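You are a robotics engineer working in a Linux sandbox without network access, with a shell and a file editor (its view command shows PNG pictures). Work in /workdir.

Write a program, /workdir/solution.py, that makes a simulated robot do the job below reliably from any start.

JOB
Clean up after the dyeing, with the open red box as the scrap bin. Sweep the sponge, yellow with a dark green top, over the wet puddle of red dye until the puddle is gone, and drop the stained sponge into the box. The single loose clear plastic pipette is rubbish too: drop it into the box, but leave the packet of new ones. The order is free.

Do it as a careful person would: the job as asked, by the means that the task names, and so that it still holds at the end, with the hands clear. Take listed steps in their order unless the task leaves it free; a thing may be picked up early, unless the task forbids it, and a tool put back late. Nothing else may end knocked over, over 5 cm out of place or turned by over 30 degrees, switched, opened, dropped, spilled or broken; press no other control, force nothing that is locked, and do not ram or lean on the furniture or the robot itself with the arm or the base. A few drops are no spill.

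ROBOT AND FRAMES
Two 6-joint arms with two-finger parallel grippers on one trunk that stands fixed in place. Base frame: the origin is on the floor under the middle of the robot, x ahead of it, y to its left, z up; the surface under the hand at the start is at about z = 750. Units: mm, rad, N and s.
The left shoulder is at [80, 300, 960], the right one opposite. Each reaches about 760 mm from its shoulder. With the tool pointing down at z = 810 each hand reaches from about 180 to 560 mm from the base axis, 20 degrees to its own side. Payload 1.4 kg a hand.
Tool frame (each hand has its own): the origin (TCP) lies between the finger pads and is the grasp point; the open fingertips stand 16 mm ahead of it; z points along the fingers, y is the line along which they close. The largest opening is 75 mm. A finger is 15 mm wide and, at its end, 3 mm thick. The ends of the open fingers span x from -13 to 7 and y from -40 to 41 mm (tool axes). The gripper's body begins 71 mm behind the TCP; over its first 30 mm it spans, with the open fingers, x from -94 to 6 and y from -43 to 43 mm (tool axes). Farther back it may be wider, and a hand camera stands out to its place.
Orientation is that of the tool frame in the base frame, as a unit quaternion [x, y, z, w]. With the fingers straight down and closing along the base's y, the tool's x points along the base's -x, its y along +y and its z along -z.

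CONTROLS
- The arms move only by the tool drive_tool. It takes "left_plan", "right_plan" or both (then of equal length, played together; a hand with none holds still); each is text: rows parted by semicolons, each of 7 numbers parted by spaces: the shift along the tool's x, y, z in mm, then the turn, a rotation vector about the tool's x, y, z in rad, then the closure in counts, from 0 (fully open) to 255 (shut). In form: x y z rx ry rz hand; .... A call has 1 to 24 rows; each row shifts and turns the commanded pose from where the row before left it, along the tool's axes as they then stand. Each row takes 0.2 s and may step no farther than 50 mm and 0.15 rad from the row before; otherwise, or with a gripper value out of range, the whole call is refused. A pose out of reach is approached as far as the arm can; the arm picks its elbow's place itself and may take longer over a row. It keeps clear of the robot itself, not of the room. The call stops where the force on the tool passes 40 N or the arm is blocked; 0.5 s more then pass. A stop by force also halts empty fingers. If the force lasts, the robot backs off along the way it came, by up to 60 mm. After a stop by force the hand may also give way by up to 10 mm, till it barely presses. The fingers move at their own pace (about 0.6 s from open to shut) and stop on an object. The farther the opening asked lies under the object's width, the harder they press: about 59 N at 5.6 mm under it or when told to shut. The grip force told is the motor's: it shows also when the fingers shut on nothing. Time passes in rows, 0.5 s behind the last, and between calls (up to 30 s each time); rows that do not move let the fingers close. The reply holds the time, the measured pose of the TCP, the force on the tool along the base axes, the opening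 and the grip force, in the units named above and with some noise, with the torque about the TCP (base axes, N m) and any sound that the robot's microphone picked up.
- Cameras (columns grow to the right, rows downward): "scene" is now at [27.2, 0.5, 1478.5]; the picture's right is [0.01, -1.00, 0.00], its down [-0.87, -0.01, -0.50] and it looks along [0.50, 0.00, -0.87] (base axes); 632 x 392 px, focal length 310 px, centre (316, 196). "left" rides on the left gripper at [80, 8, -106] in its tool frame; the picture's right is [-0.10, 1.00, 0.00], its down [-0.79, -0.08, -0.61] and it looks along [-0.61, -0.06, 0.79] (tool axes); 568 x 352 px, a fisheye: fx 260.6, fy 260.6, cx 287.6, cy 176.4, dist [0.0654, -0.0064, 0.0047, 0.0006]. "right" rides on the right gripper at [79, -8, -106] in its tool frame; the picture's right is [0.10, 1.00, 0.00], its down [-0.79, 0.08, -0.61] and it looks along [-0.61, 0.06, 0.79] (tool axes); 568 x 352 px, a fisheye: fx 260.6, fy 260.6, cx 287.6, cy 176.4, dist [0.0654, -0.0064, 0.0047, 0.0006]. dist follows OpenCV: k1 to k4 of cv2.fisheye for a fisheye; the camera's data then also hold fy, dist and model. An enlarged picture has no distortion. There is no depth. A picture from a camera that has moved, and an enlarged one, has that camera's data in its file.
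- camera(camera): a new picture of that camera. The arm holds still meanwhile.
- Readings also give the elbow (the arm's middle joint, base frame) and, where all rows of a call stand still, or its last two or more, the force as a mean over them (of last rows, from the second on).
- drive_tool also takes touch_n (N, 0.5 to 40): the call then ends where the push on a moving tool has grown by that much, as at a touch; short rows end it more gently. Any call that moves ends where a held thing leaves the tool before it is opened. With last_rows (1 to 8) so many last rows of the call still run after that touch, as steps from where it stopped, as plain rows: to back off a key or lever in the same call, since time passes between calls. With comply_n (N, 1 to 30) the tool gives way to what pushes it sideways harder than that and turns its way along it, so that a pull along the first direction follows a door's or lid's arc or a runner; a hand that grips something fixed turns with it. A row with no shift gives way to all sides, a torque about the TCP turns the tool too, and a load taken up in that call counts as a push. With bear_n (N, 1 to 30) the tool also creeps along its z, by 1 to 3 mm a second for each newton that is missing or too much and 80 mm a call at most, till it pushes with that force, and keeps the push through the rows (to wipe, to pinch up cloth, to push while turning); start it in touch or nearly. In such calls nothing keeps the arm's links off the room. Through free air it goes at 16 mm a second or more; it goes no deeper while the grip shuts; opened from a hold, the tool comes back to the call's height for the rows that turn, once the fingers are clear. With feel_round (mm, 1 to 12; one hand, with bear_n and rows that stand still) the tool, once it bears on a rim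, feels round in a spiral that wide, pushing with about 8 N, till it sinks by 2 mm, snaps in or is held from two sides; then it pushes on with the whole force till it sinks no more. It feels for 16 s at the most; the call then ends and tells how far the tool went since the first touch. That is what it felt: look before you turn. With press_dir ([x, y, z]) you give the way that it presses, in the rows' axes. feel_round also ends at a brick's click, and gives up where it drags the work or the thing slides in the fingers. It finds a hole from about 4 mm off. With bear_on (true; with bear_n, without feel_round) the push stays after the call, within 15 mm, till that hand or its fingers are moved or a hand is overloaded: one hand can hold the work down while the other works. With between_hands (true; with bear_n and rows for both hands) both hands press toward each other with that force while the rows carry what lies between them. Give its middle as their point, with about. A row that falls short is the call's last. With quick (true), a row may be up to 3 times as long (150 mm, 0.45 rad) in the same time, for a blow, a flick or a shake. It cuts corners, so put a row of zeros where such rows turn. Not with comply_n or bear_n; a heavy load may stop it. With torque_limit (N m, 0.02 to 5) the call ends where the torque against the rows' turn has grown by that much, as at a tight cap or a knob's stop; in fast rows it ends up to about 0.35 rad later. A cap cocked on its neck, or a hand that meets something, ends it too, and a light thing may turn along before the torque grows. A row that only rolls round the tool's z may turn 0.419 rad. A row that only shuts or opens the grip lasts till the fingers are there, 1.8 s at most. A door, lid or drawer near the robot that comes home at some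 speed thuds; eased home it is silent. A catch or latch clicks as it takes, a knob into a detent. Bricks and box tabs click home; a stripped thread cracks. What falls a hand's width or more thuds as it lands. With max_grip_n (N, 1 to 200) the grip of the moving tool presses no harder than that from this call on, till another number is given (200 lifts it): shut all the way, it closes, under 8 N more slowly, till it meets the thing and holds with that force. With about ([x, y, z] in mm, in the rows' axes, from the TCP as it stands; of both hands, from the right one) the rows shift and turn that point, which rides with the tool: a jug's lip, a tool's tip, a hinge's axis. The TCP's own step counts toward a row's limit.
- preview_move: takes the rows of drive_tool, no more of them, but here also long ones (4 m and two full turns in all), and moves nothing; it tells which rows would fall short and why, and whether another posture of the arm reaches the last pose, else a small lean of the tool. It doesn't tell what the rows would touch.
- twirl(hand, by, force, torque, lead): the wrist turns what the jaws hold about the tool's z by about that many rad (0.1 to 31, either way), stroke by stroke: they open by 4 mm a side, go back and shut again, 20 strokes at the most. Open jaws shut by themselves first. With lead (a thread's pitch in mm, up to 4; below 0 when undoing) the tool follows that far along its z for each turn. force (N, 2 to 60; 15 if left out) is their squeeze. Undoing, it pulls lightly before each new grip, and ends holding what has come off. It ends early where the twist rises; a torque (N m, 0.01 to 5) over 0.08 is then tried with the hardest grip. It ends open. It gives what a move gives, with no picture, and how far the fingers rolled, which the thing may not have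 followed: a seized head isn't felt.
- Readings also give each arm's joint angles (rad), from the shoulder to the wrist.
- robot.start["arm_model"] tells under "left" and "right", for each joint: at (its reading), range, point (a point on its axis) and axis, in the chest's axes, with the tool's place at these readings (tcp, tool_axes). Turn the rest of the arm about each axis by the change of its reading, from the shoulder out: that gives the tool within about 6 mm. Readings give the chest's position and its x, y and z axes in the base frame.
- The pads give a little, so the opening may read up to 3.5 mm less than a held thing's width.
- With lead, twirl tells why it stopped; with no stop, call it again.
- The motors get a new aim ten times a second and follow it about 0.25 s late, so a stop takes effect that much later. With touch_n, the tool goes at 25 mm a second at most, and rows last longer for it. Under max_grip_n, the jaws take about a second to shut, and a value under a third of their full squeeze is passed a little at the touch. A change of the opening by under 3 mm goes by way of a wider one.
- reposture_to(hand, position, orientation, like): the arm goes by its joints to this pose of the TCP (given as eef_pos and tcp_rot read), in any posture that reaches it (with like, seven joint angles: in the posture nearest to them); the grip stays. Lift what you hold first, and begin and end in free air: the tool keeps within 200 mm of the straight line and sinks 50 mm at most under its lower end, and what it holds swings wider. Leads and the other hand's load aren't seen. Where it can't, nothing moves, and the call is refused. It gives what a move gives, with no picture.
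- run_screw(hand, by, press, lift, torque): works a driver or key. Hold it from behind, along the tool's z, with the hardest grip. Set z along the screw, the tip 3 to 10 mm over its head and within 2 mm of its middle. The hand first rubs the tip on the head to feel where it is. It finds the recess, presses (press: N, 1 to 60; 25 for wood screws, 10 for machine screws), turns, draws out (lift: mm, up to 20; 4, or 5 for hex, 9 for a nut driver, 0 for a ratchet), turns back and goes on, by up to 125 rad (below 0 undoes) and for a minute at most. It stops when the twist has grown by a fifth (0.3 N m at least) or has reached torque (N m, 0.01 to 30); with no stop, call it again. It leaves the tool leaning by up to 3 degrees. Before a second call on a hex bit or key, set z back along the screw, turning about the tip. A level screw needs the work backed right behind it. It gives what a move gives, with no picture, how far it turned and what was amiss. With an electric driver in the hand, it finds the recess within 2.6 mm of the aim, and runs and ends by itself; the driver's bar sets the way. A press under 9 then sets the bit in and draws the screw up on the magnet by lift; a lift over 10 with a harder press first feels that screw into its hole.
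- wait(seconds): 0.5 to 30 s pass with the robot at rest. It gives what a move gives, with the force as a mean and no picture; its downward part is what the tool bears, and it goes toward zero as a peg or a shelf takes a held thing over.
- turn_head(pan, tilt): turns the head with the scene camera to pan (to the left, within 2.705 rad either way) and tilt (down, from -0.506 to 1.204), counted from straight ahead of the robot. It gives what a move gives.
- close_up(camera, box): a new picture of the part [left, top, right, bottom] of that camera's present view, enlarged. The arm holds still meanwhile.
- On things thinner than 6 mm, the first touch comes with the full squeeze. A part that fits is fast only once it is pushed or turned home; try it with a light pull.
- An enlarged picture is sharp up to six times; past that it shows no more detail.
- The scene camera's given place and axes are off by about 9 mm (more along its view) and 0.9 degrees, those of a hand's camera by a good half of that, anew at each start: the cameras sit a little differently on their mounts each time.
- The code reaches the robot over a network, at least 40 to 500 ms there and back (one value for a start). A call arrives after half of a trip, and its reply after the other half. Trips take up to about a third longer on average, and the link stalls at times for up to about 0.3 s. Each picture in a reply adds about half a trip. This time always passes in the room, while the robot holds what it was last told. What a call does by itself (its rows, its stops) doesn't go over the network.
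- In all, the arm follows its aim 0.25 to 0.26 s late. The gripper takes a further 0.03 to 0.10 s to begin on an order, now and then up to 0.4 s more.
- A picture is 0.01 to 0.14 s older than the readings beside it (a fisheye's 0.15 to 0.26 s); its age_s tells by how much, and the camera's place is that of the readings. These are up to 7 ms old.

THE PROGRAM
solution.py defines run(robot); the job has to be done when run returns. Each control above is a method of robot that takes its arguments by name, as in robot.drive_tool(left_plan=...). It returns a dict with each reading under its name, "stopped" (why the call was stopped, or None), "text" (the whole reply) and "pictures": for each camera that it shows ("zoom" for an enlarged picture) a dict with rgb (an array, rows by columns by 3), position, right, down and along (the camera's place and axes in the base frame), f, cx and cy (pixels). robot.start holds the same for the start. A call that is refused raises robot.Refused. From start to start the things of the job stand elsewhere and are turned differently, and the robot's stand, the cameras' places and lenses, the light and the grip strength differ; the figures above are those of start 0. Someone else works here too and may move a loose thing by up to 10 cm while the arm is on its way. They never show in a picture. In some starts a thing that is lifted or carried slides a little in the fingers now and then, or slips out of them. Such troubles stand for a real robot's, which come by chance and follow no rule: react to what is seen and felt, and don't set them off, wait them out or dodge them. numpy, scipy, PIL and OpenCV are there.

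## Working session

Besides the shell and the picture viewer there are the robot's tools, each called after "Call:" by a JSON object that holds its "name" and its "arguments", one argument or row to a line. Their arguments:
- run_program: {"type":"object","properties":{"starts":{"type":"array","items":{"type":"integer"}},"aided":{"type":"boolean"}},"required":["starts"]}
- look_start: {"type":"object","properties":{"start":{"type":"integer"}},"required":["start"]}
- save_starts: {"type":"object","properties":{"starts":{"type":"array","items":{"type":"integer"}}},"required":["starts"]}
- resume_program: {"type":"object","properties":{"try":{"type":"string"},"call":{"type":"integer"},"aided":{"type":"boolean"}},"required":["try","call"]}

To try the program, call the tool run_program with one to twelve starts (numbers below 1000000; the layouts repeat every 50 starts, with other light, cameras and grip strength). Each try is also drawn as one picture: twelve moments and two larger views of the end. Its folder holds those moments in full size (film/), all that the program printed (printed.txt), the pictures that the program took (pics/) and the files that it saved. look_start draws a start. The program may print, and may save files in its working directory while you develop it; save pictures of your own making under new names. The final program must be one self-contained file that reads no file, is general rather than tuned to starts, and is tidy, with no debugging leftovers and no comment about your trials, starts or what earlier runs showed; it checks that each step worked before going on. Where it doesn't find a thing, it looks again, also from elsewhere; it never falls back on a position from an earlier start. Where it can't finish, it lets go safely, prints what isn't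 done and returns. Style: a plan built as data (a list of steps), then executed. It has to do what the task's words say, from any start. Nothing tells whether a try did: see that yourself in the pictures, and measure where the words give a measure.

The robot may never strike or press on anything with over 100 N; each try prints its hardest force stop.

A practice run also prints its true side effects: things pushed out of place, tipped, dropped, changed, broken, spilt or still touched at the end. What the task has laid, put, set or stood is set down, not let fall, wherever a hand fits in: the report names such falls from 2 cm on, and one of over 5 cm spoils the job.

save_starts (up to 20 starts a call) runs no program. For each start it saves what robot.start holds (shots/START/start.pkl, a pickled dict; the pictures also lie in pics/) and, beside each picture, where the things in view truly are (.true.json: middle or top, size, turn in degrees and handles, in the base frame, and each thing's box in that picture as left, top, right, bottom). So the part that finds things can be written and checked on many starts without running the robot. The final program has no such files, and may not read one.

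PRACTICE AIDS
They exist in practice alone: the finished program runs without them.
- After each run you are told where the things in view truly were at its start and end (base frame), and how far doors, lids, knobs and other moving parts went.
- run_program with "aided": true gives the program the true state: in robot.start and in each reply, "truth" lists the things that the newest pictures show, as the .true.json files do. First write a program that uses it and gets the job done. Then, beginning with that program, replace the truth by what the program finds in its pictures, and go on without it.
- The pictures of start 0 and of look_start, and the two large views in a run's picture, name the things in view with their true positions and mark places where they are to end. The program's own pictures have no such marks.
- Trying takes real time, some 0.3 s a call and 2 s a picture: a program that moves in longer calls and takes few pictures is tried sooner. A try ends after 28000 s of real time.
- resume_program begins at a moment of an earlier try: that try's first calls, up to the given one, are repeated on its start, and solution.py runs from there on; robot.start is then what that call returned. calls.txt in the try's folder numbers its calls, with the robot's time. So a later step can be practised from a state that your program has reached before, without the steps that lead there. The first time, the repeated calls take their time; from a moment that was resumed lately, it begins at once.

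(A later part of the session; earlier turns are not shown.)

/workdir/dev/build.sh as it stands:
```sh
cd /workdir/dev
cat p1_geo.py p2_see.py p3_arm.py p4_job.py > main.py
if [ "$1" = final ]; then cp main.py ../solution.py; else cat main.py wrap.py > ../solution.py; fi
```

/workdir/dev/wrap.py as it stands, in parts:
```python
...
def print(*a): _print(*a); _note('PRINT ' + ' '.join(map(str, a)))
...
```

Call:
{"name": "run_program", "arguments": {
  "starts": [250,251,252,253,254,255,256,257,258,259,260,261]
}}

```text
start 250: the program ran to its end; ended at 284 s after 135 calls; force stops 0; side effects: none; picture: runs/041_start250/film.png
truly, at the start (base frame, mm): sponge middle [357.0, 10.0, 766.0]; gift box middle [591.0, -107.0, 798.0], turned 106.0 degrees; pipette middle [494.0, 262.0, 758.0], turned 33.0 degrees; place mat middle [477.0, 299.0, 751.0], turned -90.0 degrees; square glass middle [510.0, 351.0, 780.0], turned -93.0 degrees; wooden wick holder middle [498.0, 285.0, 752.0], turned 38.0 degrees; spice mould middle [425.0, 425.0, 760.0], turned -90.0 degrees; melting pot middle [488.0, 168.0, 773.0], turned -89.0 degrees; paper cup middle [542.0, 439.0, 796.0], turned 108.0 degrees; long candle wick middle [582.0, 334.0, 757.0], turned -85.0 degrees; fragrance bottle cap middle [567.0, 504.0, 806.0], turned -98.0 degrees; fragrance bottle middle [567.0, 504.0, 780.0], turned -98.0 degrees; short candle wick middle [680.0, -305.0, 756.0], turned 6.0 degrees; short candle wick middle [680.0, -280.0, 756.0], turned 3.0 degrees; short candle wick middle [680.0, -254.0, 756.0], turned 0.0 degrees; taper candle middle [713.0, 247.0, 962.0], turned -90.0 degrees
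truly, at the end (base frame, mm): sponge middle [598.0, -98.0, 778.0]; gift box middle [591.0, -107.0, 799.0], turned 106.0 degrees; pipette middle [599.0, -107.0, 761.0], turned -32.0 degrees; spice mould middle [425.0, 425.0, 760.0], turned -90.0 degrees; square glass middle [510.0, 351.0, 780.0], turned -92.0 degrees; paper cup middle [542.0, 439.0, 796.0], turned 108.0 degrees; place mat middle [477.0, 300.0, 751.0], turned -90.0 degrees; fragrance bottle cap middle [567.0, 504.0, 806.0], turned -98.0 degrees; wooden wick holder middle [499.0, 285.0, 752.0], turned 38.0 degrees; fragrance bottle middle [567.0, 504.0, 780.0], turned -98.0 degrees; paper towel middle [421.0, 694.0, 751.0], its own corners [[312.0, 583.0, 754.0], [528.0, 581.0, 753.0], [530.0, 806.0, 757.0], [314.0, 808.0, 754.0]], 100% lying open; paper towel middle [431.0, 705.0, 750.0], its own corners [[371.0, 562.0, 750.0], [577.0, 652.0, 750.0], [491.0, 849.0, 752.0], [285.0, 759.0, 748.0]], 100% lying open; long candle wick middle [582.0, 334.0, 757.0], turned -85.0 degrees; melting pot middle [489.0, 170.0, 773.0], turned -89.0 degrees; candle tin middle [650.0, -480.0, 773.0], turned -90.0 degrees; candle tin middle [645.0, -570.0, 773.0], turned -90.0 degrees
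find the box: done
drop the pipette into the box: done
wipe up the puddle: done
drop the sponge into the box: done
let go and move the hands clear: done

start 251: the program ran to its end; ended at 258 s after 135 calls; force stops 0; side effects: none; picture: runs/041_start251/film.png
truly, at the start (base frame, mm): sponge middle [453.0, -155.0, 766.0]; gift box middle [641.0, -118.0, 798.0], turned 111.0 degrees; pipette middle [544.0, 162.0, 758.0], turned 33.0 degrees; spice mould middle [475.0, 325.0, 760.0], turned -90.0 degrees; square glass middle [560.0, 251.0, 780.0], turned -93.0 degrees; place mat middle [527.0, 199.0, 751.0], turned -90.0 degrees; paper cup middle [592.0, 339.0, 796.0], turned 108.0 degrees; wooden wick holder middle [548.0, 185.0, 752.0], turned 38.0 degrees; long candle wick middle [632.0, 234.0, 757.0], turned -85.0 degrees; melting pot middle [538.0, 68.0, 773.0], turned -89.0 degrees; paper towel middle [471.0, 594.0, 751.0], its own corners [[362.0, 483.0, 754.0], [578.0, 481.0, 753.0], [580.0, 706.0, 757.0], [364.0, 708.0, 754.0]], 100% lying open; paper towel middle [481.0, 605.0, 750.0], its own corners [[421.0, 462.0, 750.0], [627.0, 552.0, 750.0], [541.0, 749.0, 752.0], [335.0, 659.0, 748.0]], 100% lying open; short candle wick middle [730.0, -354.0, 756.0], turned 0.0 degrees; short candle wick middle [730.0, -380.0, 756.0], turned 3.0 degrees; short candle wick middle [730.0, -405.0, 756.0], turned 6.0 degrees; leaf mould middle [758.0, 315.0, 755.0], turned -50.0 degrees
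truly, at the end (base frame, mm): sponge middle [651.0, -128.0, 777.0]; gift box middle [641.0, -118.0, 798.0], turned 111.0 degrees; pipette middle [650.0, -115.0, 761.0], turned -28.0 degrees; spice mould middle [476.0, 322.0, 760.0], turned -90.0 degrees; paper towel middle [471.0, 594.0, 751.0], its own corners [[362.0, 483.0, 754.0], [578.0, 481.0, 753.0], [580.0, 706.0, 757.0], [364.0, 708.0, 754.0]], 100% lying open; paper towel middle [481.0, 605.0, 750.0], its own corners [[421.0, 462.0, 750.0], [627.0, 552.0, 750.0], [541.0, 749.0, 752.0], [335.0, 659.0, 748.0]], 100% lying open; paper cup middle [592.0, 336.0, 796.0], turned 108.0 degrees; fragrance bottle cap middle [618.0, 401.0, 806.0], turned -98.0 degrees; fragrance bottle middle [618.0, 401.0, 780.0], turned -98.0 degrees; square glass middle [561.0, 248.0, 780.0], turned -92.0 degrees; place mat middle [529.0, 196.0, 751.0], turned -90.0 degrees; wooden wick holder middle [550.0, 182.0, 752.0], turned 39.0 degrees; long candle wick middle [633.0, 232.0, 757.0], turned -84.0 degrees
find the box: done
drop the pipette into the box: done
wipe up the puddle: done
drop the sponge into the box: done
let go and move the hands clear: done

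start 252: the program ran to its end; ended at 281 s after 167 calls; force stops 0; side effects: none; picture: runs/041_start252/film.png
truly, at the start (base frame, mm): sponge middle [356.0, -169.0, 766.0]; gift box middle [580.0, -186.0, 798.0], turned -166.0 degrees; pipette middle [494.0, 162.0, 758.0], turned 33.0 degrees; spice mould middle [425.0, 325.0, 760.0], turned -90.0 degrees; square glass middle [510.0, 251.0, 780.0], turned -93.0 degrees; paper cup middle [542.0, 339.0, 796.0], turned 108.0 degrees; place mat middle [477.0, 199.0, 751.0], turned -90.0 degrees; wooden wick holder middle [498.0, 185.0, 752.0], turned 38.0 degrees; long candle wick middle [582.0, 234.0, 757.0], turned -85.0 degrees; melting pot middle [488.0, 68.0, 773.0], turned -89.0 degrees; short candle wick middle [680.0, -354.0, 756.0], turned 0.0 degrees; short candle wick middle [680.0, -380.0, 756.0], turned 3.0 degrees; short candle wick middle [680.0, -405.0, 756.0], turned 6.0 degrees; paper towel middle [421.0, 594.0, 751.0], its own corners [[312.0, 483.0, 754.0], [528.0, 481.0, 753.0], [530.0, 706.0, 757.0], [314.0, 708.0, 754.0]], 100% lying open; paper towel middle [431.0, 605.0, 750.0], its own corners [[371.0, 462.0, 750.0], [577.0, 552.0, 750.0], [491.0, 749.0, 752.0], [285.0, 659.0, 748.0]], 100% lying open; leaf mould middle [708.0, 315.0, 755.0], turned -50.0 degrees
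truly, at the end (base frame, mm): sponge middle [577.0, -188.0, 777.0]; gift box middle [580.0, -186.0, 798.0], turned -166.0 degrees; pipette middle [585.0, -181.0, 761.0], turned -31.0 degrees; spice mould middle [425.0, 326.0, 760.0], turned -91.0 degrees; paper towel middle [421.0, 594.0, 751.0], its own corners [[312.0, 483.0, 754.0], [528.0, 481.0, 753.0], [530.0, 706.0, 757.0], [314.0, 708.0, 754.0]], 100% lying open; paper towel middle [431.0, 605.0, 750.0], its own corners [[371.0, 462.0, 750.0], [577.0, 552.0, 750.0], [491.0, 749.0, 752.0], [285.0, 659.0, 748.0]], 100% lying open; paper cup middle [542.0, 339.0, 796.0], turned 108.0 degrees; fragrance bottle cap middle [567.0, 404.0, 806.0], turned -98.0 degrees; fragrance bottle middle [567.0, 404.0, 780.0], turned -98.0 degrees; square glass middle [510.0, 251.0, 780.0], turned -93.0 degrees; place mat middle [477.0, 200.0, 751.0], turned -90.0 degrees; wooden wick holder middle [499.0, 185.0, 752.0], turned 38.0 degrees; long candle wick middle [582.0, 235.0, 757.0], turned -85.0 degrees; candle tin middle [650.0, -580.0, 773.0], turned -90.0 degrees; short candle wick middle [680.0, -405.0, 756.0], turned 6.0 degrees; short candle wick middle [680.0, -380.0, 756.0], turned 3.0 degrees
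find the box: done
drop the pipette into the box: done
wipe up the puddle: done
drop the sponge into the box: done
let go and move the hands clear: done

start 253: the program ran to its end; ended at 301 s after 174 calls; force stops 0; side effects: none; picture: runs/041_start253/film.png
truly, at the start (base frame, mm): sponge middle [408.0, -168.0, 766.0]; gift box middle [627.0, -136.0, 798.0], turned 99.0 degrees; pipette middle [494.0, 162.0, 758.0], turned 33.0 degrees; spice mould middle [425.0, 325.0, 760.0], turned -90.0 degrees; square glass middle [510.0, 251.0, 780.0], turned -93.0 degrees; paper cup middle [542.0, 339.0, 796.0], turned 108.0 degrees; place mat middle [477.0, 199.0, 751.0], turned -90.0 degrees; wooden wick holder middle [498.0, 185.0, 752.0], turned 38.0 degrees; long candle wick middle [582.0, 234.0, 757.0], turned -85.0 degrees; melting pot middle [488.0, 68.0, 773.0], turned -89.0 degrees; short candle wick middle [680.0, -354.0, 756.0], turned 0.0 degrees; short candle wick middle [680.0, -380.0, 756.0], turned 3.0 degrees; short candle wick middle [680.0, -405.0, 756.0], turned 6.0 degrees; paper towel middle [421.0, 594.0, 751.0], its own corners [[312.0, 483.0, 754.0], [528.0, 481.0, 753.0], [530.0, 706.0, 757.0], [314.0, 708.0, 754.0]], 100% lying open; paper towel middle [431.0, 605.0, 750.0], its own corners [[371.0, 462.0, 750.0], [577.0, 552.0, 750.0], [491.0, 749.0, 752.0], [285.0, 659.0, 748.0]], 100% lying open; leaf mould middle [708.0, 315.0, 755.0], turned -50.0 degrees
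truly, at the end (base frame, mm): sponge middle [628.0, -112.0, 776.0]; gift box middle [627.0, -136.0, 798.0], turned 99.0 degrees; pipette middle [632.0, -138.0, 761.0], turned 55.0 degrees; spice mould middle [427.0, 324.0, 760.0], turned -90.0 degrees; paper towel middle [421.0, 594.0, 751.0], its own corners [[312.0, 483.0, 754.0], [528.0, 481.0, 753.0], [530.0, 706.0, 757.0], [314.0, 708.0, 754.0]], 100% lying open; paper towel middle [431.0, 605.0, 750.0], its own corners [[371.0, 462.0, 750.0], [577.0, 552.0, 750.0], [491.0, 749.0, 752.0], [285.0, 659.0, 748.0]], 100% lying open; paper cup middle [543.0, 339.0, 796.0], turned 109.0 degrees; fragrance bottle cap middle [568.0, 404.0, 806.0], turned -97.0 degrees; fragrance bottle middle [568.0, 404.0, 780.0], turned -97.0 degrees; square glass middle [512.0, 250.0, 780.0], turned -92.0 degrees; place mat middle [480.0, 199.0, 751.0], turned -90.0 degrees; wooden wick holder middle [501.0, 185.0, 752.0], turned 39.0 degrees; long candle wick middle [585.0, 235.0, 757.0], turned -84.0 degrees; short candle wick middle [680.0, -405.0, 756.0], turned 6.0 degrees; candle tin middle [650.0, -580.0, 773.0], turned -90.0 degrees; short candle wick middle [680.0, -380.0, 756.0], turned 3.0 degrees
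find the box: done
drop the pipette into the box: done
wipe up the puddle: done
drop the sponge into the box: done
let go and move the hands clear: done

start 254: the program ran to its end; ended at 262 s after 129 calls; force stops 0; side effects: none; picture: runs/041_start254/film.png
truly, at the start (base frame, mm): sponge middle [382.0, -43.0, 766.0]; gift box middle [566.0, -103.0, 798.0], turned 108.0 degrees; pipette middle [494.0, 212.0, 758.0], turned 33.0 degrees; spice mould middle [425.0, 375.0, 760.0], turned -90.0 degrees; square glass middle [510.0, 301.0, 780.0], turned -93.0 degrees; place mat middle [477.0, 249.0, 751.0], turned -90.0 degrees; wooden wick holder middle [498.0, 235.0, 752.0], turned 38.0 degrees; paper cup middle [542.0, 389.0, 796.0], turned 108.0 degrees; long candle wick middle [582.0, 284.0, 757.0], turned -85.0 degrees; melting pot middle [488.0, 118.0, 773.0], turned -89.0 degrees; fragrance bottle middle [567.0, 454.0, 780.0], turned -98.0 degrees; short candle wick middle [680.0, -304.0, 756.0], turned 0.0 degrees; short candle wick middle [680.0, -330.0, 756.0], turned 3.0 degrees; short candle wick middle [680.0, -355.0, 756.0], turned 6.0 degrees; taper candle middle [713.0, 197.0, 962.0], turned -90.0 degrees; wooden wick holder middle [690.0, -415.0, 751.0], turned -2.0 degrees
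truly, at the end (base frame, mm): sponge middle [554.0, -85.0, 780.0]; gift box middle [564.0, -100.0, 798.0], turned 107.0 degrees; pipette middle [572.0, -96.0, 761.0], turned -31.0 degrees; spice mould middle [426.0, 371.0, 760.0], turned -90.0 degrees; paper cup middle [542.0, 386.0, 796.0], turned 108.0 degrees; paper towel middle [421.0, 644.0, 751.0], its own corners [[312.0, 533.0, 754.0], [528.0, 531.0, 753.0], [530.0, 756.0, 757.0], [314.0, 758.0, 754.0]], 100% lying open; paper towel middle [431.0, 655.0, 750.0], its own corners [[371.0, 512.0, 750.0], [577.0, 602.0, 750.0], [491.0, 799.0, 752.0], [285.0, 709.0, 748.0]], 100% lying open; fragrance bottle cap middle [567.0, 451.0, 806.0], turned -98.0 degrees; square glass middle [511.0, 298.0, 780.0], turned -92.0 degrees; fragrance bottle middle [567.0, 451.0, 780.0], turned -98.0 degrees; place mat middle [479.0, 246.0, 751.0], turned -90.0 degrees; wooden wick holder middle [500.0, 232.0, 752.0], turned 39.0 degrees; long candle wick middle [584.0, 282.0, 757.0], turned -84.0 degrees; candle tin middle [650.0, -530.0, 773.0], turned -90.0 degrees; melting pot middle [491.0, 116.0, 773.0], turned -89.0 degrees; short candle wick middle [680.0, -355.0, 756.0], turned 6.0 degrees
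find the box: done
drop the pipette into the box: done
wipe up the puddle: done
drop the sponge into the box: done
let go and move the hands clear: done

start 255: the program ran to its end; ended at 259 s after 150 calls; force stops 0; side effects: none; picture: runs/041_start255/film.png
truly, at the start (base frame, mm): sponge middle [484.0, -45.0, 766.0]; gift box middle [632.0, -93.0, 798.0], turned 17.0 degrees; pipette middle [544.0, 262.0, 758.0], turned 33.0 degrees; place mat middle [527.0, 299.0, 751.0], turned -90.0 degrees; spice mould middle [475.0, 425.0, 760.0], turned -90.0 degrees; square glass middle [560.0, 351.0, 780.0], turned -93.0 degrees; wooden wick holder middle [548.0, 285.0, 752.0], turned 38.0 degrees; melting pot middle [538.0, 168.0, 773.0], turned -89.0 degrees; paper cup middle [592.0, 439.0, 796.0], turned 108.0 degrees; long candle wick middle [632.0, 334.0, 757.0], turned -85.0 degrees; fragrance bottle cap middle [617.0, 504.0, 806.0], turned -98.0 degrees; fragrance bottle middle [617.0, 504.0, 780.0], turned -98.0 degrees; short candle wick middle [730.0, -305.0, 756.0], turned 6.0 degrees; short candle wick middle [730.0, -280.0, 756.0], turned 3.0 degrees; short candle wick middle [730.0, -254.0, 756.0], turned 0.0 degrees; candle tin middle [700.0, -480.0, 773.0], turned -90.0 degrees
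truly, at the end (base frame, mm): sponge middle [634.0, -97.0, 777.0]; gift box middle [632.0, -93.0, 798.0], turned 17.0 degrees; pipette middle [642.0, -92.0, 761.0], turned -32.0 degrees; spice mould middle [476.0, 421.0, 760.0], turned -90.0 degrees; square glass middle [561.0, 348.0, 780.0], turned -92.0 degrees; paper cup middle [593.0, 436.0, 796.0], turned 108.0 degrees; place mat middle [530.0, 295.0, 751.0], turned -90.0 degrees; paper towel middle [471.0, 694.0, 751.0], its own corners [[362.0, 583.0, 754.0], [578.0, 581.0, 753.0], [580.0, 806.0, 757.0], [364.0, 808.0, 754.0]], 100% lying open; wooden wick holder middle [551.0, 282.0, 752.0], turned 39.0 degrees; fragrance bottle cap middle [618.0, 501.0, 806.0], turned -98.0 degrees; paper towel middle [481.0, 705.0, 750.0], its own corners [[421.0, 562.0, 750.0], [627.0, 652.0, 750.0], [541.0, 849.0, 752.0], [335.0, 759.0, 748.0]], 100% lying open; fragrance bottle middle [618.0, 501.0, 780.0], turned -98.0 degrees; long candle wick middle [634.0, 331.0, 757.0], turned -84.0 degrees; melting pot middle [541.0, 166.0, 773.0], turned -89.0 degrees
find the box: done
drop the pipette into the box: done
wipe up the puddle: done
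drop the sponge into the box: done
let go and move the hands clear: done

start 256: the program ran to its end; ended at 295 s after 206 calls; force stops 0; side effects: gift box was pushed out of place; picture: runs/041_start256/film.png
truly, at the start (base frame, mm): sponge middle [366.0, -113.0, 766.0]; gift box middle [557.0, -53.0, 798.0], turned 93.0 degrees; pipette middle [494.0, 212.0, 758.0], turned 33.0 degrees; spice mould middle [425.0, 375.0, 760.0], turned -90.0 degrees; square glass middle [510.0, 301.0, 780.0], turned -93.0 degrees; place mat middle [477.0, 249.0, 751.0], turned -90.0 degrees; wooden wick holder middle [498.0, 235.0, 752.0], turned 38.0 degrees; paper cup middle [542.0, 389.0, 796.0], turned 108.0 degrees; long candle wick middle [582.0, 284.0, 757.0], turned -85.0 degrees; melting pot middle [488.0, 118.0, 773.0], turned -89.0 degrees; short candle wick middle [680.0, -304.0, 756.0], turned 0.0 degrees; short candle wick middle [680.0, -330.0, 756.0], turned 3.0 degrees; short candle wick middle [680.0, -355.0, 756.0], turned 6.0 degrees; taper candle middle [713.0, 197.0, 962.0], turned -90.0 degrees; wooden wick holder middle [690.0, -415.0, 751.0], turned -2.0 degrees; leaf mould middle [708.0, 365.0, 755.0], turned -50.0 degrees
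truly, at the end (base frame, mm): sponge middle [418.0, -140.0, 786.0]; gift box middle [432.0, -157.0, 799.0], turned 125.0 degrees; pipette middle [454.0, -185.0, 799.0], turned 13.0 degrees; spice mould middle [426.0, 371.0, 760.0], turned -90.0 degrees; paper cup middle [543.0, 386.0, 796.0], turned 108.0 degrees; paper towel middle [421.0, 644.0, 751.0], its own corners [[312.0, 533.0, 754.0], [528.0, 531.0, 753.0], [530.0, 756.0, 757.0], [314.0, 758.0, 754.0]], 100% lying open; fragrance bottle cap middle [568.0, 450.0, 806.0], turned -98.0 degrees; paper towel middle [431.0, 655.0, 750.0], its own corners [[371.0, 512.0, 750.0], [577.0, 602.0, 750.0], [491.0, 799.0, 752.0], [285.0, 709.0, 748.0]], 100% lying open; square glass middle [511.0, 297.0, 780.0], turned -92.0 degrees; fragrance bottle middle [568.0, 450.0, 780.0], turned -98.0 degrees; place mat middle [479.0, 245.0, 751.0], turned -90.0 degrees; wooden wick holder middle [500.0, 231.0, 752.0], turned 39.0 degrees; long candle wick middle [584.0, 281.0, 757.0], turned -84.0 degrees; candle tin middle [650.0, -530.0, 773.0], turned -90.0 degrees; melting pot middle [491.0, 116.0, 773.0], turned -89.0 degrees; short candle wick middle [680.0, -355.0, 756.0], turned 6.0 degrees
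drop the sponge into the box: the sponge lies outside the box
drop the sponge into the box: the sponge is not to be seen
drop the sponge into the box: the sponge is not to be seen
drop the sponge into the box: the sponge is not to be seen
drop the sponge into the box: the sponge is not to be seen
drop the sponge into the box: the sponge is not to be seen
find the box: done
drop the pipette into the box: done
wipe up the puddle: done
drop the sponge into the box: NOT DONE
let go and move the hands clear: done

start 257: the program ran to its end; ended at 507 s after 305 calls; force stops 0; side effects: none; picture: runs/041_start257/film.png
truly, at the start (base frame, mm): sponge middle [400.0, -56.0, 766.0]; gift box middle [625.0, -119.0, 798.0], turned 33.0 degrees; pipette middle [494.0, 262.0, 758.0], turned 33.0 degrees; place mat middle [477.0, 299.0, 751.0], turned -90.0 degrees; square glass middle [510.0, 351.0, 780.0], turned -93.0 degrees; wooden wick holder middle [498.0, 285.0, 752.0], turned 38.0 degrees; spice mould middle [425.0, 425.0, 760.0], turned -90.0 degrees; melting pot middle [488.0, 168.0, 773.0], turned -89.0 degrees; paper cup middle [542.0, 439.0, 796.0], turned 108.0 degrees; long candle wick middle [582.0, 334.0, 757.0], turned -85.0 degrees; fragrance bottle cap middle [567.0, 504.0, 806.0], turned -98.0 degrees; fragrance bottle middle [567.0, 504.0, 780.0], turned -98.0 degrees; short candle wick middle [680.0, -305.0, 756.0], turned 6.0 degrees; short candle wick middle [680.0, -280.0, 756.0], turned 3.0 degrees; short candle wick middle [680.0, -254.0, 756.0], turned 0.0 degrees; taper candle middle [713.0, 247.0, 962.0], turned -90.0 degrees
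truly, at the end (base frame, mm): sponge middle [632.0, -107.0, 807.0]; gift box middle [625.0, -119.0, 799.0], turned 33.0 degrees; pipette middle [631.0, -127.0, 761.0], turned -7.0 degrees; spice mould middle [428.0, 419.0, 760.0], turned -90.0 degrees; paper cup middle [545.0, 433.0, 796.0], turned 108.0 degrees; square glass middle [513.0, 346.0, 780.0], turned -92.0 degrees; place mat middle [482.0, 293.0, 751.0], turned -90.0 degrees; fragrance bottle cap middle [570.0, 499.0, 806.0], turned -98.0 degrees; paper towel middle [421.0, 694.0, 751.0], its own corners [[312.0, 583.0, 754.0], [528.0, 581.0, 753.0], [530.0, 806.0, 757.0], [314.0, 808.0, 754.0]], 100% lying open; wooden wick holder middle [502.0, 289.0, 752.0], turned 22.0 degrees; fragrance bottle middle [570.0, 499.0, 780.0], turned -98.0 degrees; paper towel middle [431.0, 705.0, 750.0], its own corners [[371.0, 562.0, 750.0], [577.0, 652.0, 750.0], [491.0, 849.0, 752.0], [285.0, 759.0, 748.0]], 100% lying open; long candle wick middle [587.0, 329.0, 757.0], turned -84.0 degrees; melting pot middle [493.0, 163.0, 773.0], turned -88.0 degrees; candle tin middle [650.0, -480.0, 773.0], turned -90.0 degrees; candle tin middle [645.0, -570.0, 773.0], turned -90.0 degrees
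drop the pipette into the box: the pipette is not where it was
drop the pipette into the box: the hand does not come to rest over the pipette
drop the pipette into the box: the hand does not come to rest over the pipette
find the box: done
drop the pipette into the box: done
wipe up the puddle: done
drop the sponge into the box: done
let go and move the hands clear: done

start 258: the program ran to its end; ended at 269 s after 159 calls; force stops 0; side effects: none; picture: runs/041_start258/film.png
truly, at the start (base frame, mm): sponge middle [407.0, -23.0, 766.0]; gift box middle [677.0, -97.0, 798.0], turned -10.0 degrees; pipette middle [544.0, 212.0, 758.0], turned 33.0 degrees; spice mould middle [475.0, 375.0, 760.0], turned -90.0 degrees; place mat middle [527.0, 249.0, 751.0], turned -90.0 degrees; square glass middle [560.0, 301.0, 780.0], turned -93.0 degrees; wooden wick holder middle [548.0, 235.0, 752.0], turned 38.0 degrees; paper cup middle [592.0, 389.0, 796.0], turned 108.0 degrees; melting pot middle [538.0, 118.0, 773.0], turned -89.0 degrees; long candle wick middle [632.0, 284.0, 757.0], turned -85.0 degrees; short candle wick middle [730.0, -304.0, 756.0], turned 0.0 degrees; short candle wick middle [730.0, -330.0, 756.0], turned 3.0 degrees; short candle wick middle [730.0, -355.0, 756.0], turned 6.0 degrees; paper towel middle [471.0, 644.0, 751.0], its own corners [[362.0, 533.0, 754.0], [578.0, 531.0, 753.0], [580.0, 756.0, 757.0], [364.0, 758.0, 754.0]], 100% lying open; wooden wick holder middle [740.0, -415.0, 751.0], turned -2.0 degrees; taper candle middle [763.0, 197.0, 962.0], turned -90.0 degrees
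truly, at the end (base frame, mm): sponge middle [680.0, -109.0, 777.0]; gift box middle [677.0, -97.0, 798.0], turned -10.0 degrees; pipette middle [679.0, -91.0, 761.0], turned -53.0 degrees; spice mould middle [476.0, 371.0, 760.0], turned -90.0 degrees; paper towel middle [471.0, 644.0, 751.0], its own corners [[362.0, 533.0, 754.0], [578.0, 531.0, 753.0], [580.0, 756.0, 757.0], [364.0, 758.0, 754.0]], 100% lying open; paper towel middle [481.0, 655.0, 750.0], its own corners [[421.0, 512.0, 750.0], [627.0, 602.0, 750.0], [541.0, 799.0, 752.0], [335.0, 709.0, 748.0]], 100% lying open; paper cup middle [592.0, 386.0, 796.0], turned 108.0 degrees; square glass middle [561.0, 298.0, 780.0], turned -92.0 degrees; fragrance bottle cap middle [617.0, 451.0, 806.0], turned -98.0 degrees; place mat middle [529.0, 246.0, 751.0], turned -90.0 degrees; fragrance bottle middle [617.0, 451.0, 780.0], turned -98.0 degrees; wooden wick holder middle [550.0, 232.0, 752.0], turned 39.0 degrees; long candle wick middle [634.0, 282.0, 757.0], turned -84.0 degrees
find the box: done
drop the pipette into the box: done
wipe up the puddle: done
drop the sponge into the box: done
let go and move the hands clear: done

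start 259: the program ran to its end; ended at 379 s after 182 calls; force stops 0; side effects: none; picture: runs/041_start259/film.png
truly, at the start (base frame, mm): sponge middle [460.0, -115.0, 766.0]; gift box middle [749.0, -130.0, 798.0], turned 144.0 degrees; pipette middle [594.0, 212.0, 758.0], turned 33.0 degrees; spice mould middle [525.0, 375.0, 760.0], turned -90.0 degrees; place mat middle [577.0, 249.0, 751.0], turned -90.0 degrees; square glass middle [610.0, 301.0, 780.0], turned -93.0 degrees; wooden wick holder middle [598.0, 235.0, 752.0], turned 38.0 degrees; paper cup middle [642.0, 389.0, 796.0], turned 108.0 degrees; melting pot middle [588.0, 118.0, 773.0], turned -89.0 degrees; long candle wick middle [682.0, 284.0, 757.0], turned -85.0 degrees; paper towel middle [521.0, 644.0, 751.0], its own corners [[412.0, 533.0, 754.0], [628.0, 531.0, 753.0], [630.0, 756.0, 757.0], [414.0, 758.0, 754.0]], 100% lying open; short candle wick middle [780.0, -304.0, 756.0], turned 0.0 degrees; short candle wick middle [780.0, -330.0, 756.0], turned 3.0 degrees; short candle wick middle [780.0, -355.0, 756.0], turned 6.0 degrees; paper towel middle [531.0, 655.0, 750.0], its own corners [[471.0, 512.0, 750.0], [677.0, 602.0, 750.0], [591.0, 799.0, 752.0], [385.0, 709.0, 748.0]], 100% lying open; wooden wick holder middle [790.0, -415.0, 751.0], turned -2.0 degrees
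truly, at the end (base frame, mm): sponge middle [753.0, -129.0, 777.0]; gift box middle [749.0, -130.0, 798.0], turned 144.0 degrees; pipette middle [744.0, -138.0, 761.0], turned 3.0 degrees; spice mould middle [525.0, 375.0, 760.0], turned -90.0 degrees; paper towel middle [521.0, 644.0, 751.0], its own corners [[412.0, 533.0, 754.0], [628.0, 531.0, 753.0], [630.0, 756.0, 757.0], [414.0, 758.0, 754.0]], 100% lying open; paper towel middle [531.0, 655.0, 750.0], its own corners [[471.0, 512.0, 750.0], [677.0, 602.0, 750.0], [591.0, 799.0, 752.0], [385.0, 709.0, 748.0]], 100% lying open; paper cup middle [642.0, 388.0, 796.0], turned 108.0 degrees; square glass middle [610.0, 300.0, 780.0], turned -92.0 degrees; place mat middle [578.0, 249.0, 751.0], turned -90.0 degrees; fragrance bottle cap middle [667.0, 453.0, 806.0], turned -98.0 degrees; fragrance bottle middle [667.0, 453.0, 780.0], turned -98.0 degrees; wooden wick holder middle [599.0, 235.0, 752.0], turned 38.0 degrees
find the box: done
drop the pipette into the box: done
wipe up the puddle: done
drop the sponge into the box: done
let go and move the hands clear: done

start 260: the program ran to its end; ended at 305 s after 166 calls; force stops 0; side effects: none; picture: runs/041_start260/film.png
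truly, at the start (base frame, mm): sponge middle [432.0, -89.0, 766.0]; gift box middle [565.0, -149.0, 798.0], turned 91.0 degrees; pipette middle [494.0, 162.0, 758.0], turned 33.0 degrees; spice mould middle [425.0, 325.0, 760.0], turned -90.0 degrees; square glass middle [510.0, 251.0, 780.0], turned -93.0 degrees; paper cup middle [542.0, 339.0, 796.0], turned 108.0 degrees; place mat middle [477.0, 199.0, 751.0], turned -90.0 degrees; wooden wick holder middle [498.0, 185.0, 752.0], turned 38.0 degrees; long candle wick middle [582.0, 234.0, 757.0], turned -85.0 degrees; melting pot middle [488.0, 68.0, 773.0], turned -89.0 degrees; short candle wick middle [680.0, -354.0, 756.0], turned 0.0 degrees; short candle wick middle [680.0, -380.0, 756.0], turned 3.0 degrees; paper towel middle [421.0, 594.0, 751.0], its own corners [[312.0, 483.0, 754.0], [528.0, 481.0, 753.0], [530.0, 706.0, 757.0], [314.0, 708.0, 754.0]], 100% lying open; paper towel middle [431.0, 605.0, 750.0], its own corners [[371.0, 462.0, 750.0], [577.0, 552.0, 750.0], [491.0, 749.0, 752.0], [285.0, 659.0, 748.0]], 100% lying open; leaf mould middle [708.0, 315.0, 755.0], turned -50.0 degrees; christmas mould middle [704.0, 367.0, 778.0], turned -104.0 degrees
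truly, at the end (base frame, mm): sponge middle [569.0, -177.0, 776.0]; gift box middle [565.0, -151.0, 798.0], turned 91.0 degrees; pipette middle [561.0, -156.0, 761.0], turned -44.0 degrees; spice mould middle [426.0, 321.0, 760.0], turned -90.0 degrees; paper towel middle [421.0, 594.0, 751.0], its own corners [[312.0, 483.0, 754.0], [528.0, 481.0, 753.0], [530.0, 706.0, 757.0], [314.0, 708.0, 754.0]], 100% lying open; paper towel middle [431.0, 605.0, 750.0], its own corners [[371.0, 462.0, 750.0], [577.0, 552.0, 750.0], [491.0, 749.0, 752.0], [285.0, 659.0, 748.0]], 100% lying open; paper cup middle [543.0, 336.0, 796.0], turned 108.0 degrees; fragrance bottle cap middle [568.0, 401.0, 806.0], turned -98.0 degrees; fragrance bottle middle [568.0, 401.0, 780.0], turned -98.0 degrees; square glass middle [511.0, 248.0, 780.0], turned -92.0 degrees; place mat middle [480.0, 195.0, 751.0], turned -90.0 degrees; wooden wick holder middle [501.0, 182.0, 752.0], turned 39.0 degrees; long candle wick middle [584.0, 231.0, 757.0], turned -84.0 degrees; short candle wick middle [680.0, -405.0, 756.0], turned 6.0 degrees; candle tin middle [650.0, -580.0, 773.0], turned -90.0 degrees; short candle wick middle [680.0, -380.0, 756.0], turned 3.0 degrees
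solution.py:196: RuntimeWarning: invalid value encountered in divide
  return match / weight.sum(1)
find the box: done
drop the pipette into the box: done
wipe up the puddle: done
drop the sponge into the box: done
let go and move the hands clear: done

start 261: the program ran to its end; ended at 249 s after 134 calls; force stops 0; side effects: none; picture: runs/041_start261/film.png
truly, at the start (base frame, mm): sponge middle [447.0, -38.0, 766.0]; gift box middle [635.0, -81.0, 798.0], turned 13.0 degrees; pipette middle [544.0, 262.0, 758.0], turned 33.0 degrees; place mat middle [527.0, 299.0, 751.0], turned -90.0 degrees; spice mould middle [475.0, 425.0, 760.0], turned -90.0 degrees; wooden wick holder middle [548.0, 285.0, 752.0], turned 38.0 degrees; square glass middle [560.0, 351.0, 780.0], turned -93.0 degrees; melting pot middle [538.0, 168.0, 773.0], turned -89.0 degrees; paper cup middle [592.0, 439.0, 796.0], turned 108.0 degrees; long candle wick middle [632.0, 334.0, 757.0], turned -85.0 degrees; fragrance bottle cap middle [617.0, 504.0, 806.0], turned -98.0 degrees; fragrance bottle middle [617.0, 504.0, 780.0], turned -98.0 degrees; short candle wick middle [730.0, -305.0, 756.0], turned 6.0 degrees; short candle wick middle [730.0, -280.0, 756.0], turned 3.0 degrees; short candle wick middle [730.0, -254.0, 756.0], turned 0.0 degrees; candle tin middle [700.0, -480.0, 773.0], turned -90.0 degrees
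truly, at the end (base frame, mm): sponge middle [628.0, -82.0, 777.0]; gift box middle [635.0, -80.0, 798.0], turned 13.0 degrees; pipette middle [638.0, -74.0, 761.0], turned -30.0 degrees; spice mould middle [476.0, 422.0, 760.0], turned -90.0 degrees; square glass middle [561.0, 348.0, 780.0], turned -92.0 degrees; place mat middle [529.0, 296.0, 751.0], turned -90.0 degrees; paper cup middle [592.0, 436.0, 796.0], turned 108.0 degrees; wooden wick holder middle [550.0, 282.0, 752.0], turned 39.0 degrees; paper towel middle [471.0, 694.0, 751.0], its own corners [[362.0, 583.0, 754.0], [578.0, 581.0, 753.0], [580.0, 806.0, 757.0], [364.0, 808.0, 754.0]], 100% lying open; fragrance bottle cap middle [617.0, 501.0, 806.0], turned -98.0 degrees; paper towel middle [481.0, 705.0, 750.0], its own corners [[421.0, 562.0, 750.0], [627.0, 652.0, 750.0], [541.0, 849.0, 752.0], [335.0, 759.0, 748.0]], 100% lying open; fragrance bottle middle [617.0, 501.0, 780.0], turned -98.0 degrees; long candle wick middle [633.0, 332.0, 757.0], turned -84.0 degrees; melting pot middle [540.0, 167.0, 773.0], turned -89.0 degrees
find the box: done
drop the pipette into the box: done
wipe up the puddle: done
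drop the sponge into the box: done
let go and move the hands clear: done
```

View /workdir/runs/041_start256/film.png

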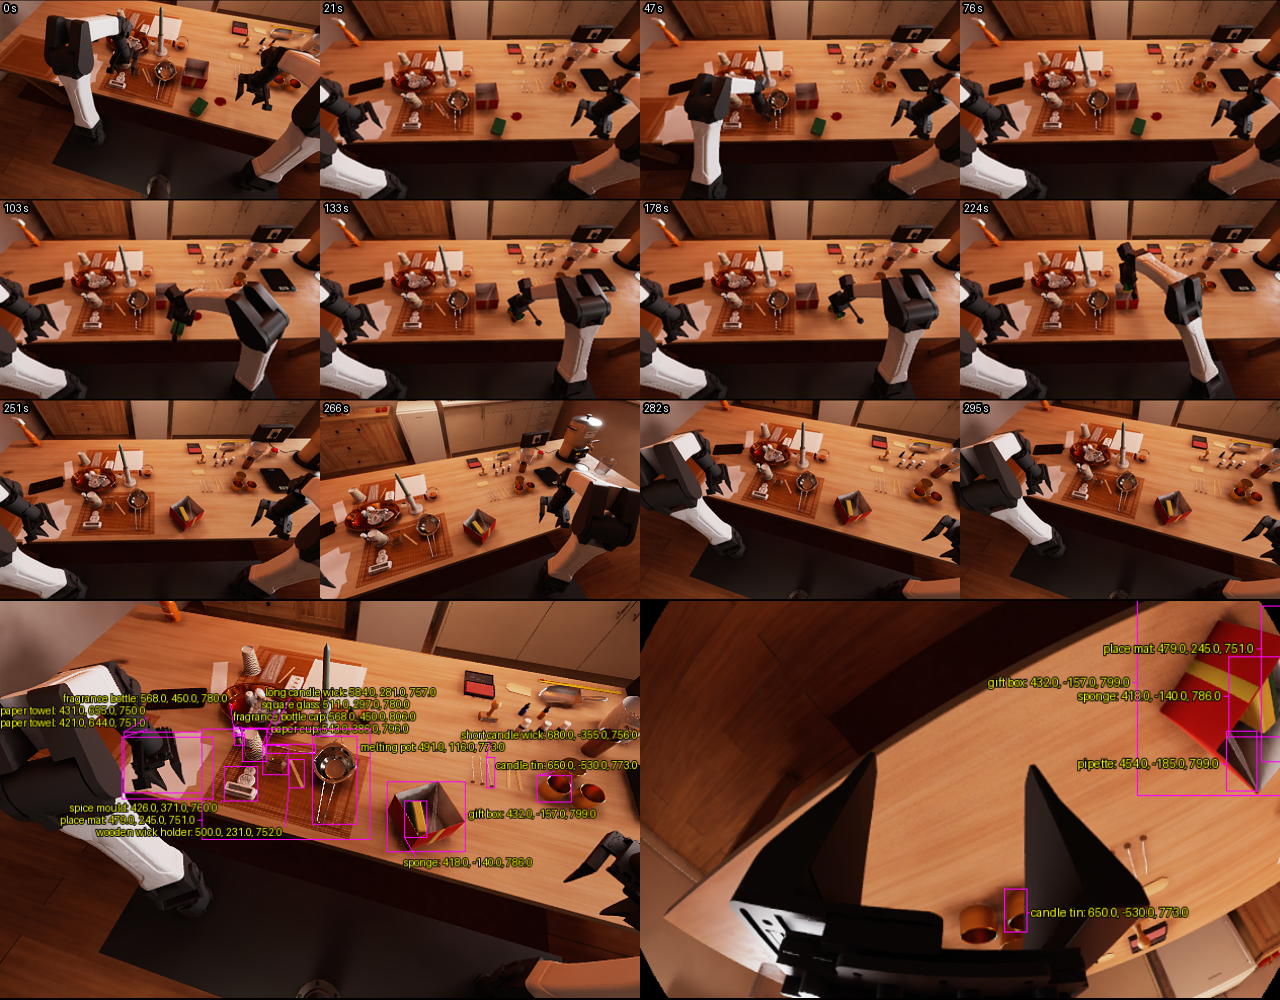

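```bash
cd /workdir && cp solution.py dev/final_041.py; sed -n '20,50p' runs/041_start256/calls.txt | cut -c1-130; echo ...; sed -n '100,150p' runs/041_start256/calls.txt | cut -c1-110; ls runs/041_start256/pics | grep png | tr '\n' ' '
```

```text
20 32.5 s drive_tool
21 34.4 s drive_tool
22 35.3 s drive_tool
23 36.1 s drive_tool
24 37.3 s wait
25 37.4 s camera
26 40.6 s drive_tool
27 42.6 s drive_tool
28 44.7 s drive_tool
29 46.6 s drive_tool
30 47.9 s drive_tool
31 49.6 s drive_tool
32 54.1 s drive_tool
33 55.0 s drive_tool
34 55.1 s close_up
35 57.5 s drive_tool
36 57.7 s close_up
37 59.6 s drive_tool
38 61.5 s wait
39 62.7 s drive_tool
40 63.6 s drive_tool
41 68.7 s drive_tool
42 68.9 s close_up
43 69.6 s close_up
44 76.3 s close_up
45 84.1 s close_up
46 91.2 s close_up
47 91.5 s close_up
48 92.2 s close_up
49 97.1 s drive_tool
50 98.4 s drive_tool
...
100 186.2 s drive_tool
101 188.3 s drive_tool
102 190.3 s drive_tool
103 192.6 s drive_tool
104 194.8 s drive_tool
105 197.1 s drive_tool
106 199.3 s drive_tool
107 201.6 s drive_tool
108 203.9 s drive_tool
109 206.1 s drive_tool
110 208.4 s drive_tool
111 210.7 s drive_tool
112 212.9 s drive_tool
113 214.6 s drive_tool
114 215.8 s drive_tool
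115 217.1 s drive_tool
116 218.1 s drive_tool
117 220.4 s drive_tool
118 220.6 s close_up
119 224.1 s drive_tool
120 224.9 s drive_tool
121 225.1 s close_up
122 228.2 s drive_tool
123 228.3 s close_up
124 230.1 s drive_tool
125 231.7 s wait
126 232.9 s drive_tool
127 233.8 s drive_tool
128 238.7 s drive_tool
129 238.8 s close_up
130 239.7 s close_up
131 240.2 s close_up
132 241.1 s close_up
133 243.1 s turn_head
134 243.2 s camera
135 243.4 s close_up
136 243.7 s close_up
137 244.6 s close_up
138 246.9 s turn_head
139 247.1 s camera
140 247.3 s close_up
141 247.6 s close_up
142 248.5 s close_up
143 250.5 s turn_head
144 250.7 s camera
145 250.9 s close_up
146 251.1 s close_up
147 251.7 s close_up
148 252.6 s close_up
149 254.7 s turn_head
150 254.8 s camera
000_left.png 000_right.png 000_scene.png 002_scene.png 003_zoom.png 008_left.png 012_right.png 014_zoom.png 015_zoom.png 016_zoom.png 017_zoom.png 023_left.png 030_left.png 042_zoom.png 044_zoom.png 052_zoom.png 053_zoom.png 054_zoom.png 056_zoom.png 058_zoom.png 060_zoom.png 061_zoom.png 067_right.png 071_right.png 074_right.png 078_right.png 084_zoom.png 115_zoom.png 116_zoom.png 145_zoom.png 149_zoom.png 151_zoom.png 158_zoom.png 159_zoom.png 160_zoom.png 161_zoom.png 163_scene.png 164_zoom.png 165_zoom.png 166_zoom.png 168_scene.png 169_zoom.png 170_zoom.png 171_zoom.png 173_scene.png 174_zoom.png 175_zoom.png 176_zoom.png 177_zoom.png 179_scene.png 180_zoom.png 181_zoom.png 182_zoom.png 184_scene.png 185_zoom.png 186_zoom.png 187_zoom.png 189_scene.png 190_zoom.png 191_zoom.png 192_zoom.png 193_zoom.png 195_scene.png 196_zoom.png 197_zoom.png 198_zoom.png 200_scene.png 201_zoom.png 202_zoom.png 203_zoom.png 205_scene.png 206_zoom.png 207_zoom.png 208_zoom.png 209_zoom.png 211_scene.png 212_zoom.png 213_zoom.png 214_zoom.png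 216_scene.png 217_zoom.png 218_zoom.png 219_zoom.png 221_scene.png 222_zoom.png 223_zoom.png 224_zoom.png 225_zoom.png 227_scene.png 228_zoom.png 229_zoom.png 230_zoom.png 232_scene.png 233_zoom.png 234_zoom.png 235_zoom.png 
```

```bash
cd /workdir && python3 - <<'EOF'
import cv2,numpy as np
V=[cv2.imread('runs/041_start256/pics/%s_zoom.png'%n) for n in ('145','149','151','158')]
cv2.imwrite('out/m.png',np.vstack([np.hstack(V[:2]),np.hstack(V[2:])]))
EOF
sh dev/build.sh
```

```text
(no output)
```

View /workdir/out/m.png

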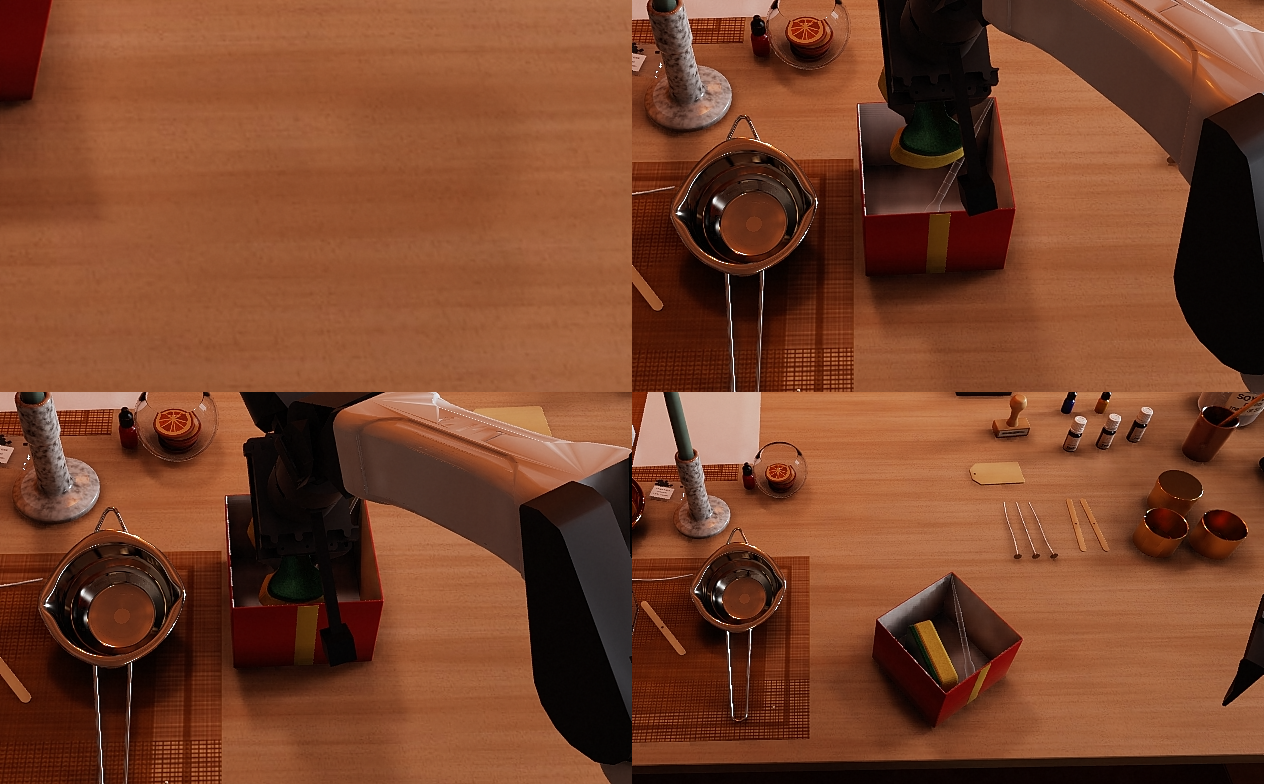

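Call:
{"name": "run_program", "arguments": {
  "starts": [256,257],
  "aided": true
}}

```text
start 256: the program ran to its end; ended at 239 s after 136 calls; force stops 0; side effects: none; picture: runs/042_start256/film.png
truly, at the start (base frame, mm): sponge middle [366.0, -113.0, 766.0]; gift box middle [557.0, -53.0, 798.0], turned 93.0 degrees; pipette middle [494.0, 212.0, 758.0], turned 33.0 degrees; spice mould middle [425.0, 375.0, 760.0], turned -90.0 degrees; square glass middle [510.0, 301.0, 780.0], turned -93.0 degrees; place mat middle [477.0, 249.0, 751.0], turned -90.0 degrees; wooden wick holder middle [498.0, 235.0, 752.0], turned 38.0 degrees; paper cup middle [542.0, 389.0, 796.0], turned 108.0 degrees; long candle wick middle [582.0, 284.0, 757.0], turned -85.0 degrees; melting pot middle [488.0, 118.0, 773.0], turned -89.0 degrees; short candle wick middle [680.0, -304.0, 756.0], turned 0.0 degrees; short candle wick middle [680.0, -330.0, 756.0], turned 3.0 degrees; short candle wick middle [680.0, -355.0, 756.0], turned 6.0 degrees; taper candle middle [713.0, 197.0, 962.0], turned -90.0 degrees; wooden wick holder middle [690.0, -415.0, 751.0], turned -2.0 degrees; leaf mould middle [708.0, 365.0, 755.0], turned -50.0 degrees
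truly, at the end (base frame, mm): sponge middle [566.0, -45.0, 777.0]; gift box middle [557.0, -53.0, 798.0], turned 93.0 degrees; pipette middle [558.0, -59.0, 761.0], turned -40.0 degrees; spice mould middle [426.0, 371.0, 760.0], turned -90.0 degrees; paper cup middle [543.0, 385.0, 796.0], turned 108.0 degrees; paper towel middle [421.0, 644.0, 751.0], its own corners [[312.0, 533.0, 754.0], [528.0, 531.0, 753.0], [530.0, 756.0, 757.0], [314.0, 758.0, 754.0]], 100% lying open; fragrance bottle cap middle [568.0, 450.0, 806.0], turned -98.0 degrees; paper towel middle [431.0, 655.0, 750.0], its own corners [[371.0, 512.0, 750.0], [577.0, 602.0, 750.0], [491.0, 799.0, 752.0], [285.0, 709.0, 748.0]], 100% lying open; square glass middle [511.0, 297.0, 780.0], turned -92.0 degrees; fragrance bottle middle [568.0, 450.0, 780.0], turned -98.0 degrees; place mat middle [479.0, 245.0, 751.0], turned -90.0 degrees; wooden wick holder middle [501.0, 231.0, 752.0], turned 39.0 degrees; long candle wick middle [584.0, 281.0, 757.0], turned -84.0 degrees; candle tin middle [650.0, -530.0, 773.0], turned -90.0 degrees; melting pot middle [491.0, 116.0, 773.0], turned -89.0 degrees; short candle wick middle [680.0, -355.0, 756.0], turned 6.0 degrees
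find the box: done
drop the pipette into the box: done
wipe up the puddle: done
drop the sponge into the box: done
let go and move the hands clear: done

start 257: the program ran to its end; ended at 303 s after 177 calls; force stops 0; side effects: none; picture: runs/042_start257/film.png
truly, at the start (base frame, mm): sponge middle [400.0, -56.0, 766.0]; gift box middle [625.0, -119.0, 798.0], turned 33.0 degrees; pipette middle [494.0, 262.0, 758.0], turned 33.0 degrees; place mat middle [477.0, 299.0, 751.0], turned -90.0 degrees; square glass middle [510.0, 351.0, 780.0], turned -93.0 degrees; wooden wick holder middle [498.0, 285.0, 752.0], turned 38.0 degrees; spice mould middle [425.0, 425.0, 760.0], turned -90.0 degrees; melting pot middle [488.0, 168.0, 773.0], turned -89.0 degrees; paper cup middle [542.0, 439.0, 796.0], turned 108.0 degrees; long candle wick middle [582.0, 334.0, 757.0], turned -85.0 degrees; fragrance bottle cap middle [567.0, 504.0, 806.0], turned -98.0 degrees; fragrance bottle middle [567.0, 504.0, 780.0], turned -98.0 degrees; short candle wick middle [680.0, -305.0, 756.0], turned 6.0 degrees; short candle wick middle [680.0, -280.0, 756.0], turned 3.0 degrees; short candle wick middle [680.0, -254.0, 756.0], turned 0.0 degrees; taper candle middle [713.0, 247.0, 962.0], turned -90.0 degrees
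truly, at the end (base frame, mm): sponge middle [634.0, -103.0, 806.0]; gift box middle [625.0, -119.0, 799.0], turned 33.0 degrees; pipette middle [631.0, -128.0, 761.0], turned -7.0 degrees; spice mould middle [426.0, 422.0, 760.0], turned -90.0 degrees; paper cup middle [543.0, 436.0, 796.0], turned 108.0 degrees; square glass middle [511.0, 348.0, 780.0], turned -92.0 degrees; place mat middle [479.0, 296.0, 751.0], turned -90.0 degrees; fragrance bottle cap middle [567.0, 502.0, 806.0], turned -98.0 degrees; paper towel middle [421.0, 694.0, 751.0], its own corners [[312.0, 583.0, 754.0], [528.0, 581.0, 753.0], [530.0, 806.0, 757.0], [314.0, 808.0, 754.0]], 100% lying open; fragrance bottle middle [567.0, 502.0, 780.0], turned -98.0 degrees; wooden wick holder middle [503.0, 283.0, 752.0], turned 39.0 degrees; paper towel middle [431.0, 705.0, 750.0], its own corners [[371.0, 562.0, 750.0], [577.0, 652.0, 750.0], [491.0, 849.0, 752.0], [285.0, 759.0, 748.0]], 100% lying open; long candle wick middle [584.0, 332.0, 757.0], turned -84.0 degrees; melting pot middle [491.0, 167.0, 773.0], turned -89.0 degrees; candle tin middle [650.0, -480.0, 773.0], turned -90.0 degrees; candle tin middle [645.0, -570.0, 773.0], turned -90.0 degrees
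find the box: done
drop the pipette into the box: done
wipe up the puddle: done
drop the sponge into the box: done
let go and move the hands clear: done
```

```bash
cd /workdir && cat > solution.py <<'EOF'
import numpy as np
def run(robot):
    def show(tag):
        r = robot.wait(seconds=0.5)
        print(tag, r['right_eef_pos'], r['right_tcp_rot'], r['right_finger_gap'], r['right_contact_force'])
        T = {}
        for c in ('right', 'scene'):
            T.update({t['name']: t for t in robot.camera(camera=c)['truth']})
        robot.close_up(camera='scene', box=[290, 130, 450, 250])
        for n in ('pipette', 'sponge', 'gift box'):
            if n in T: print('   ', {k: v for k, v in T[n].items() if k not in ('box',)})
    show('now')
EOF
```

```text
(no output)
```

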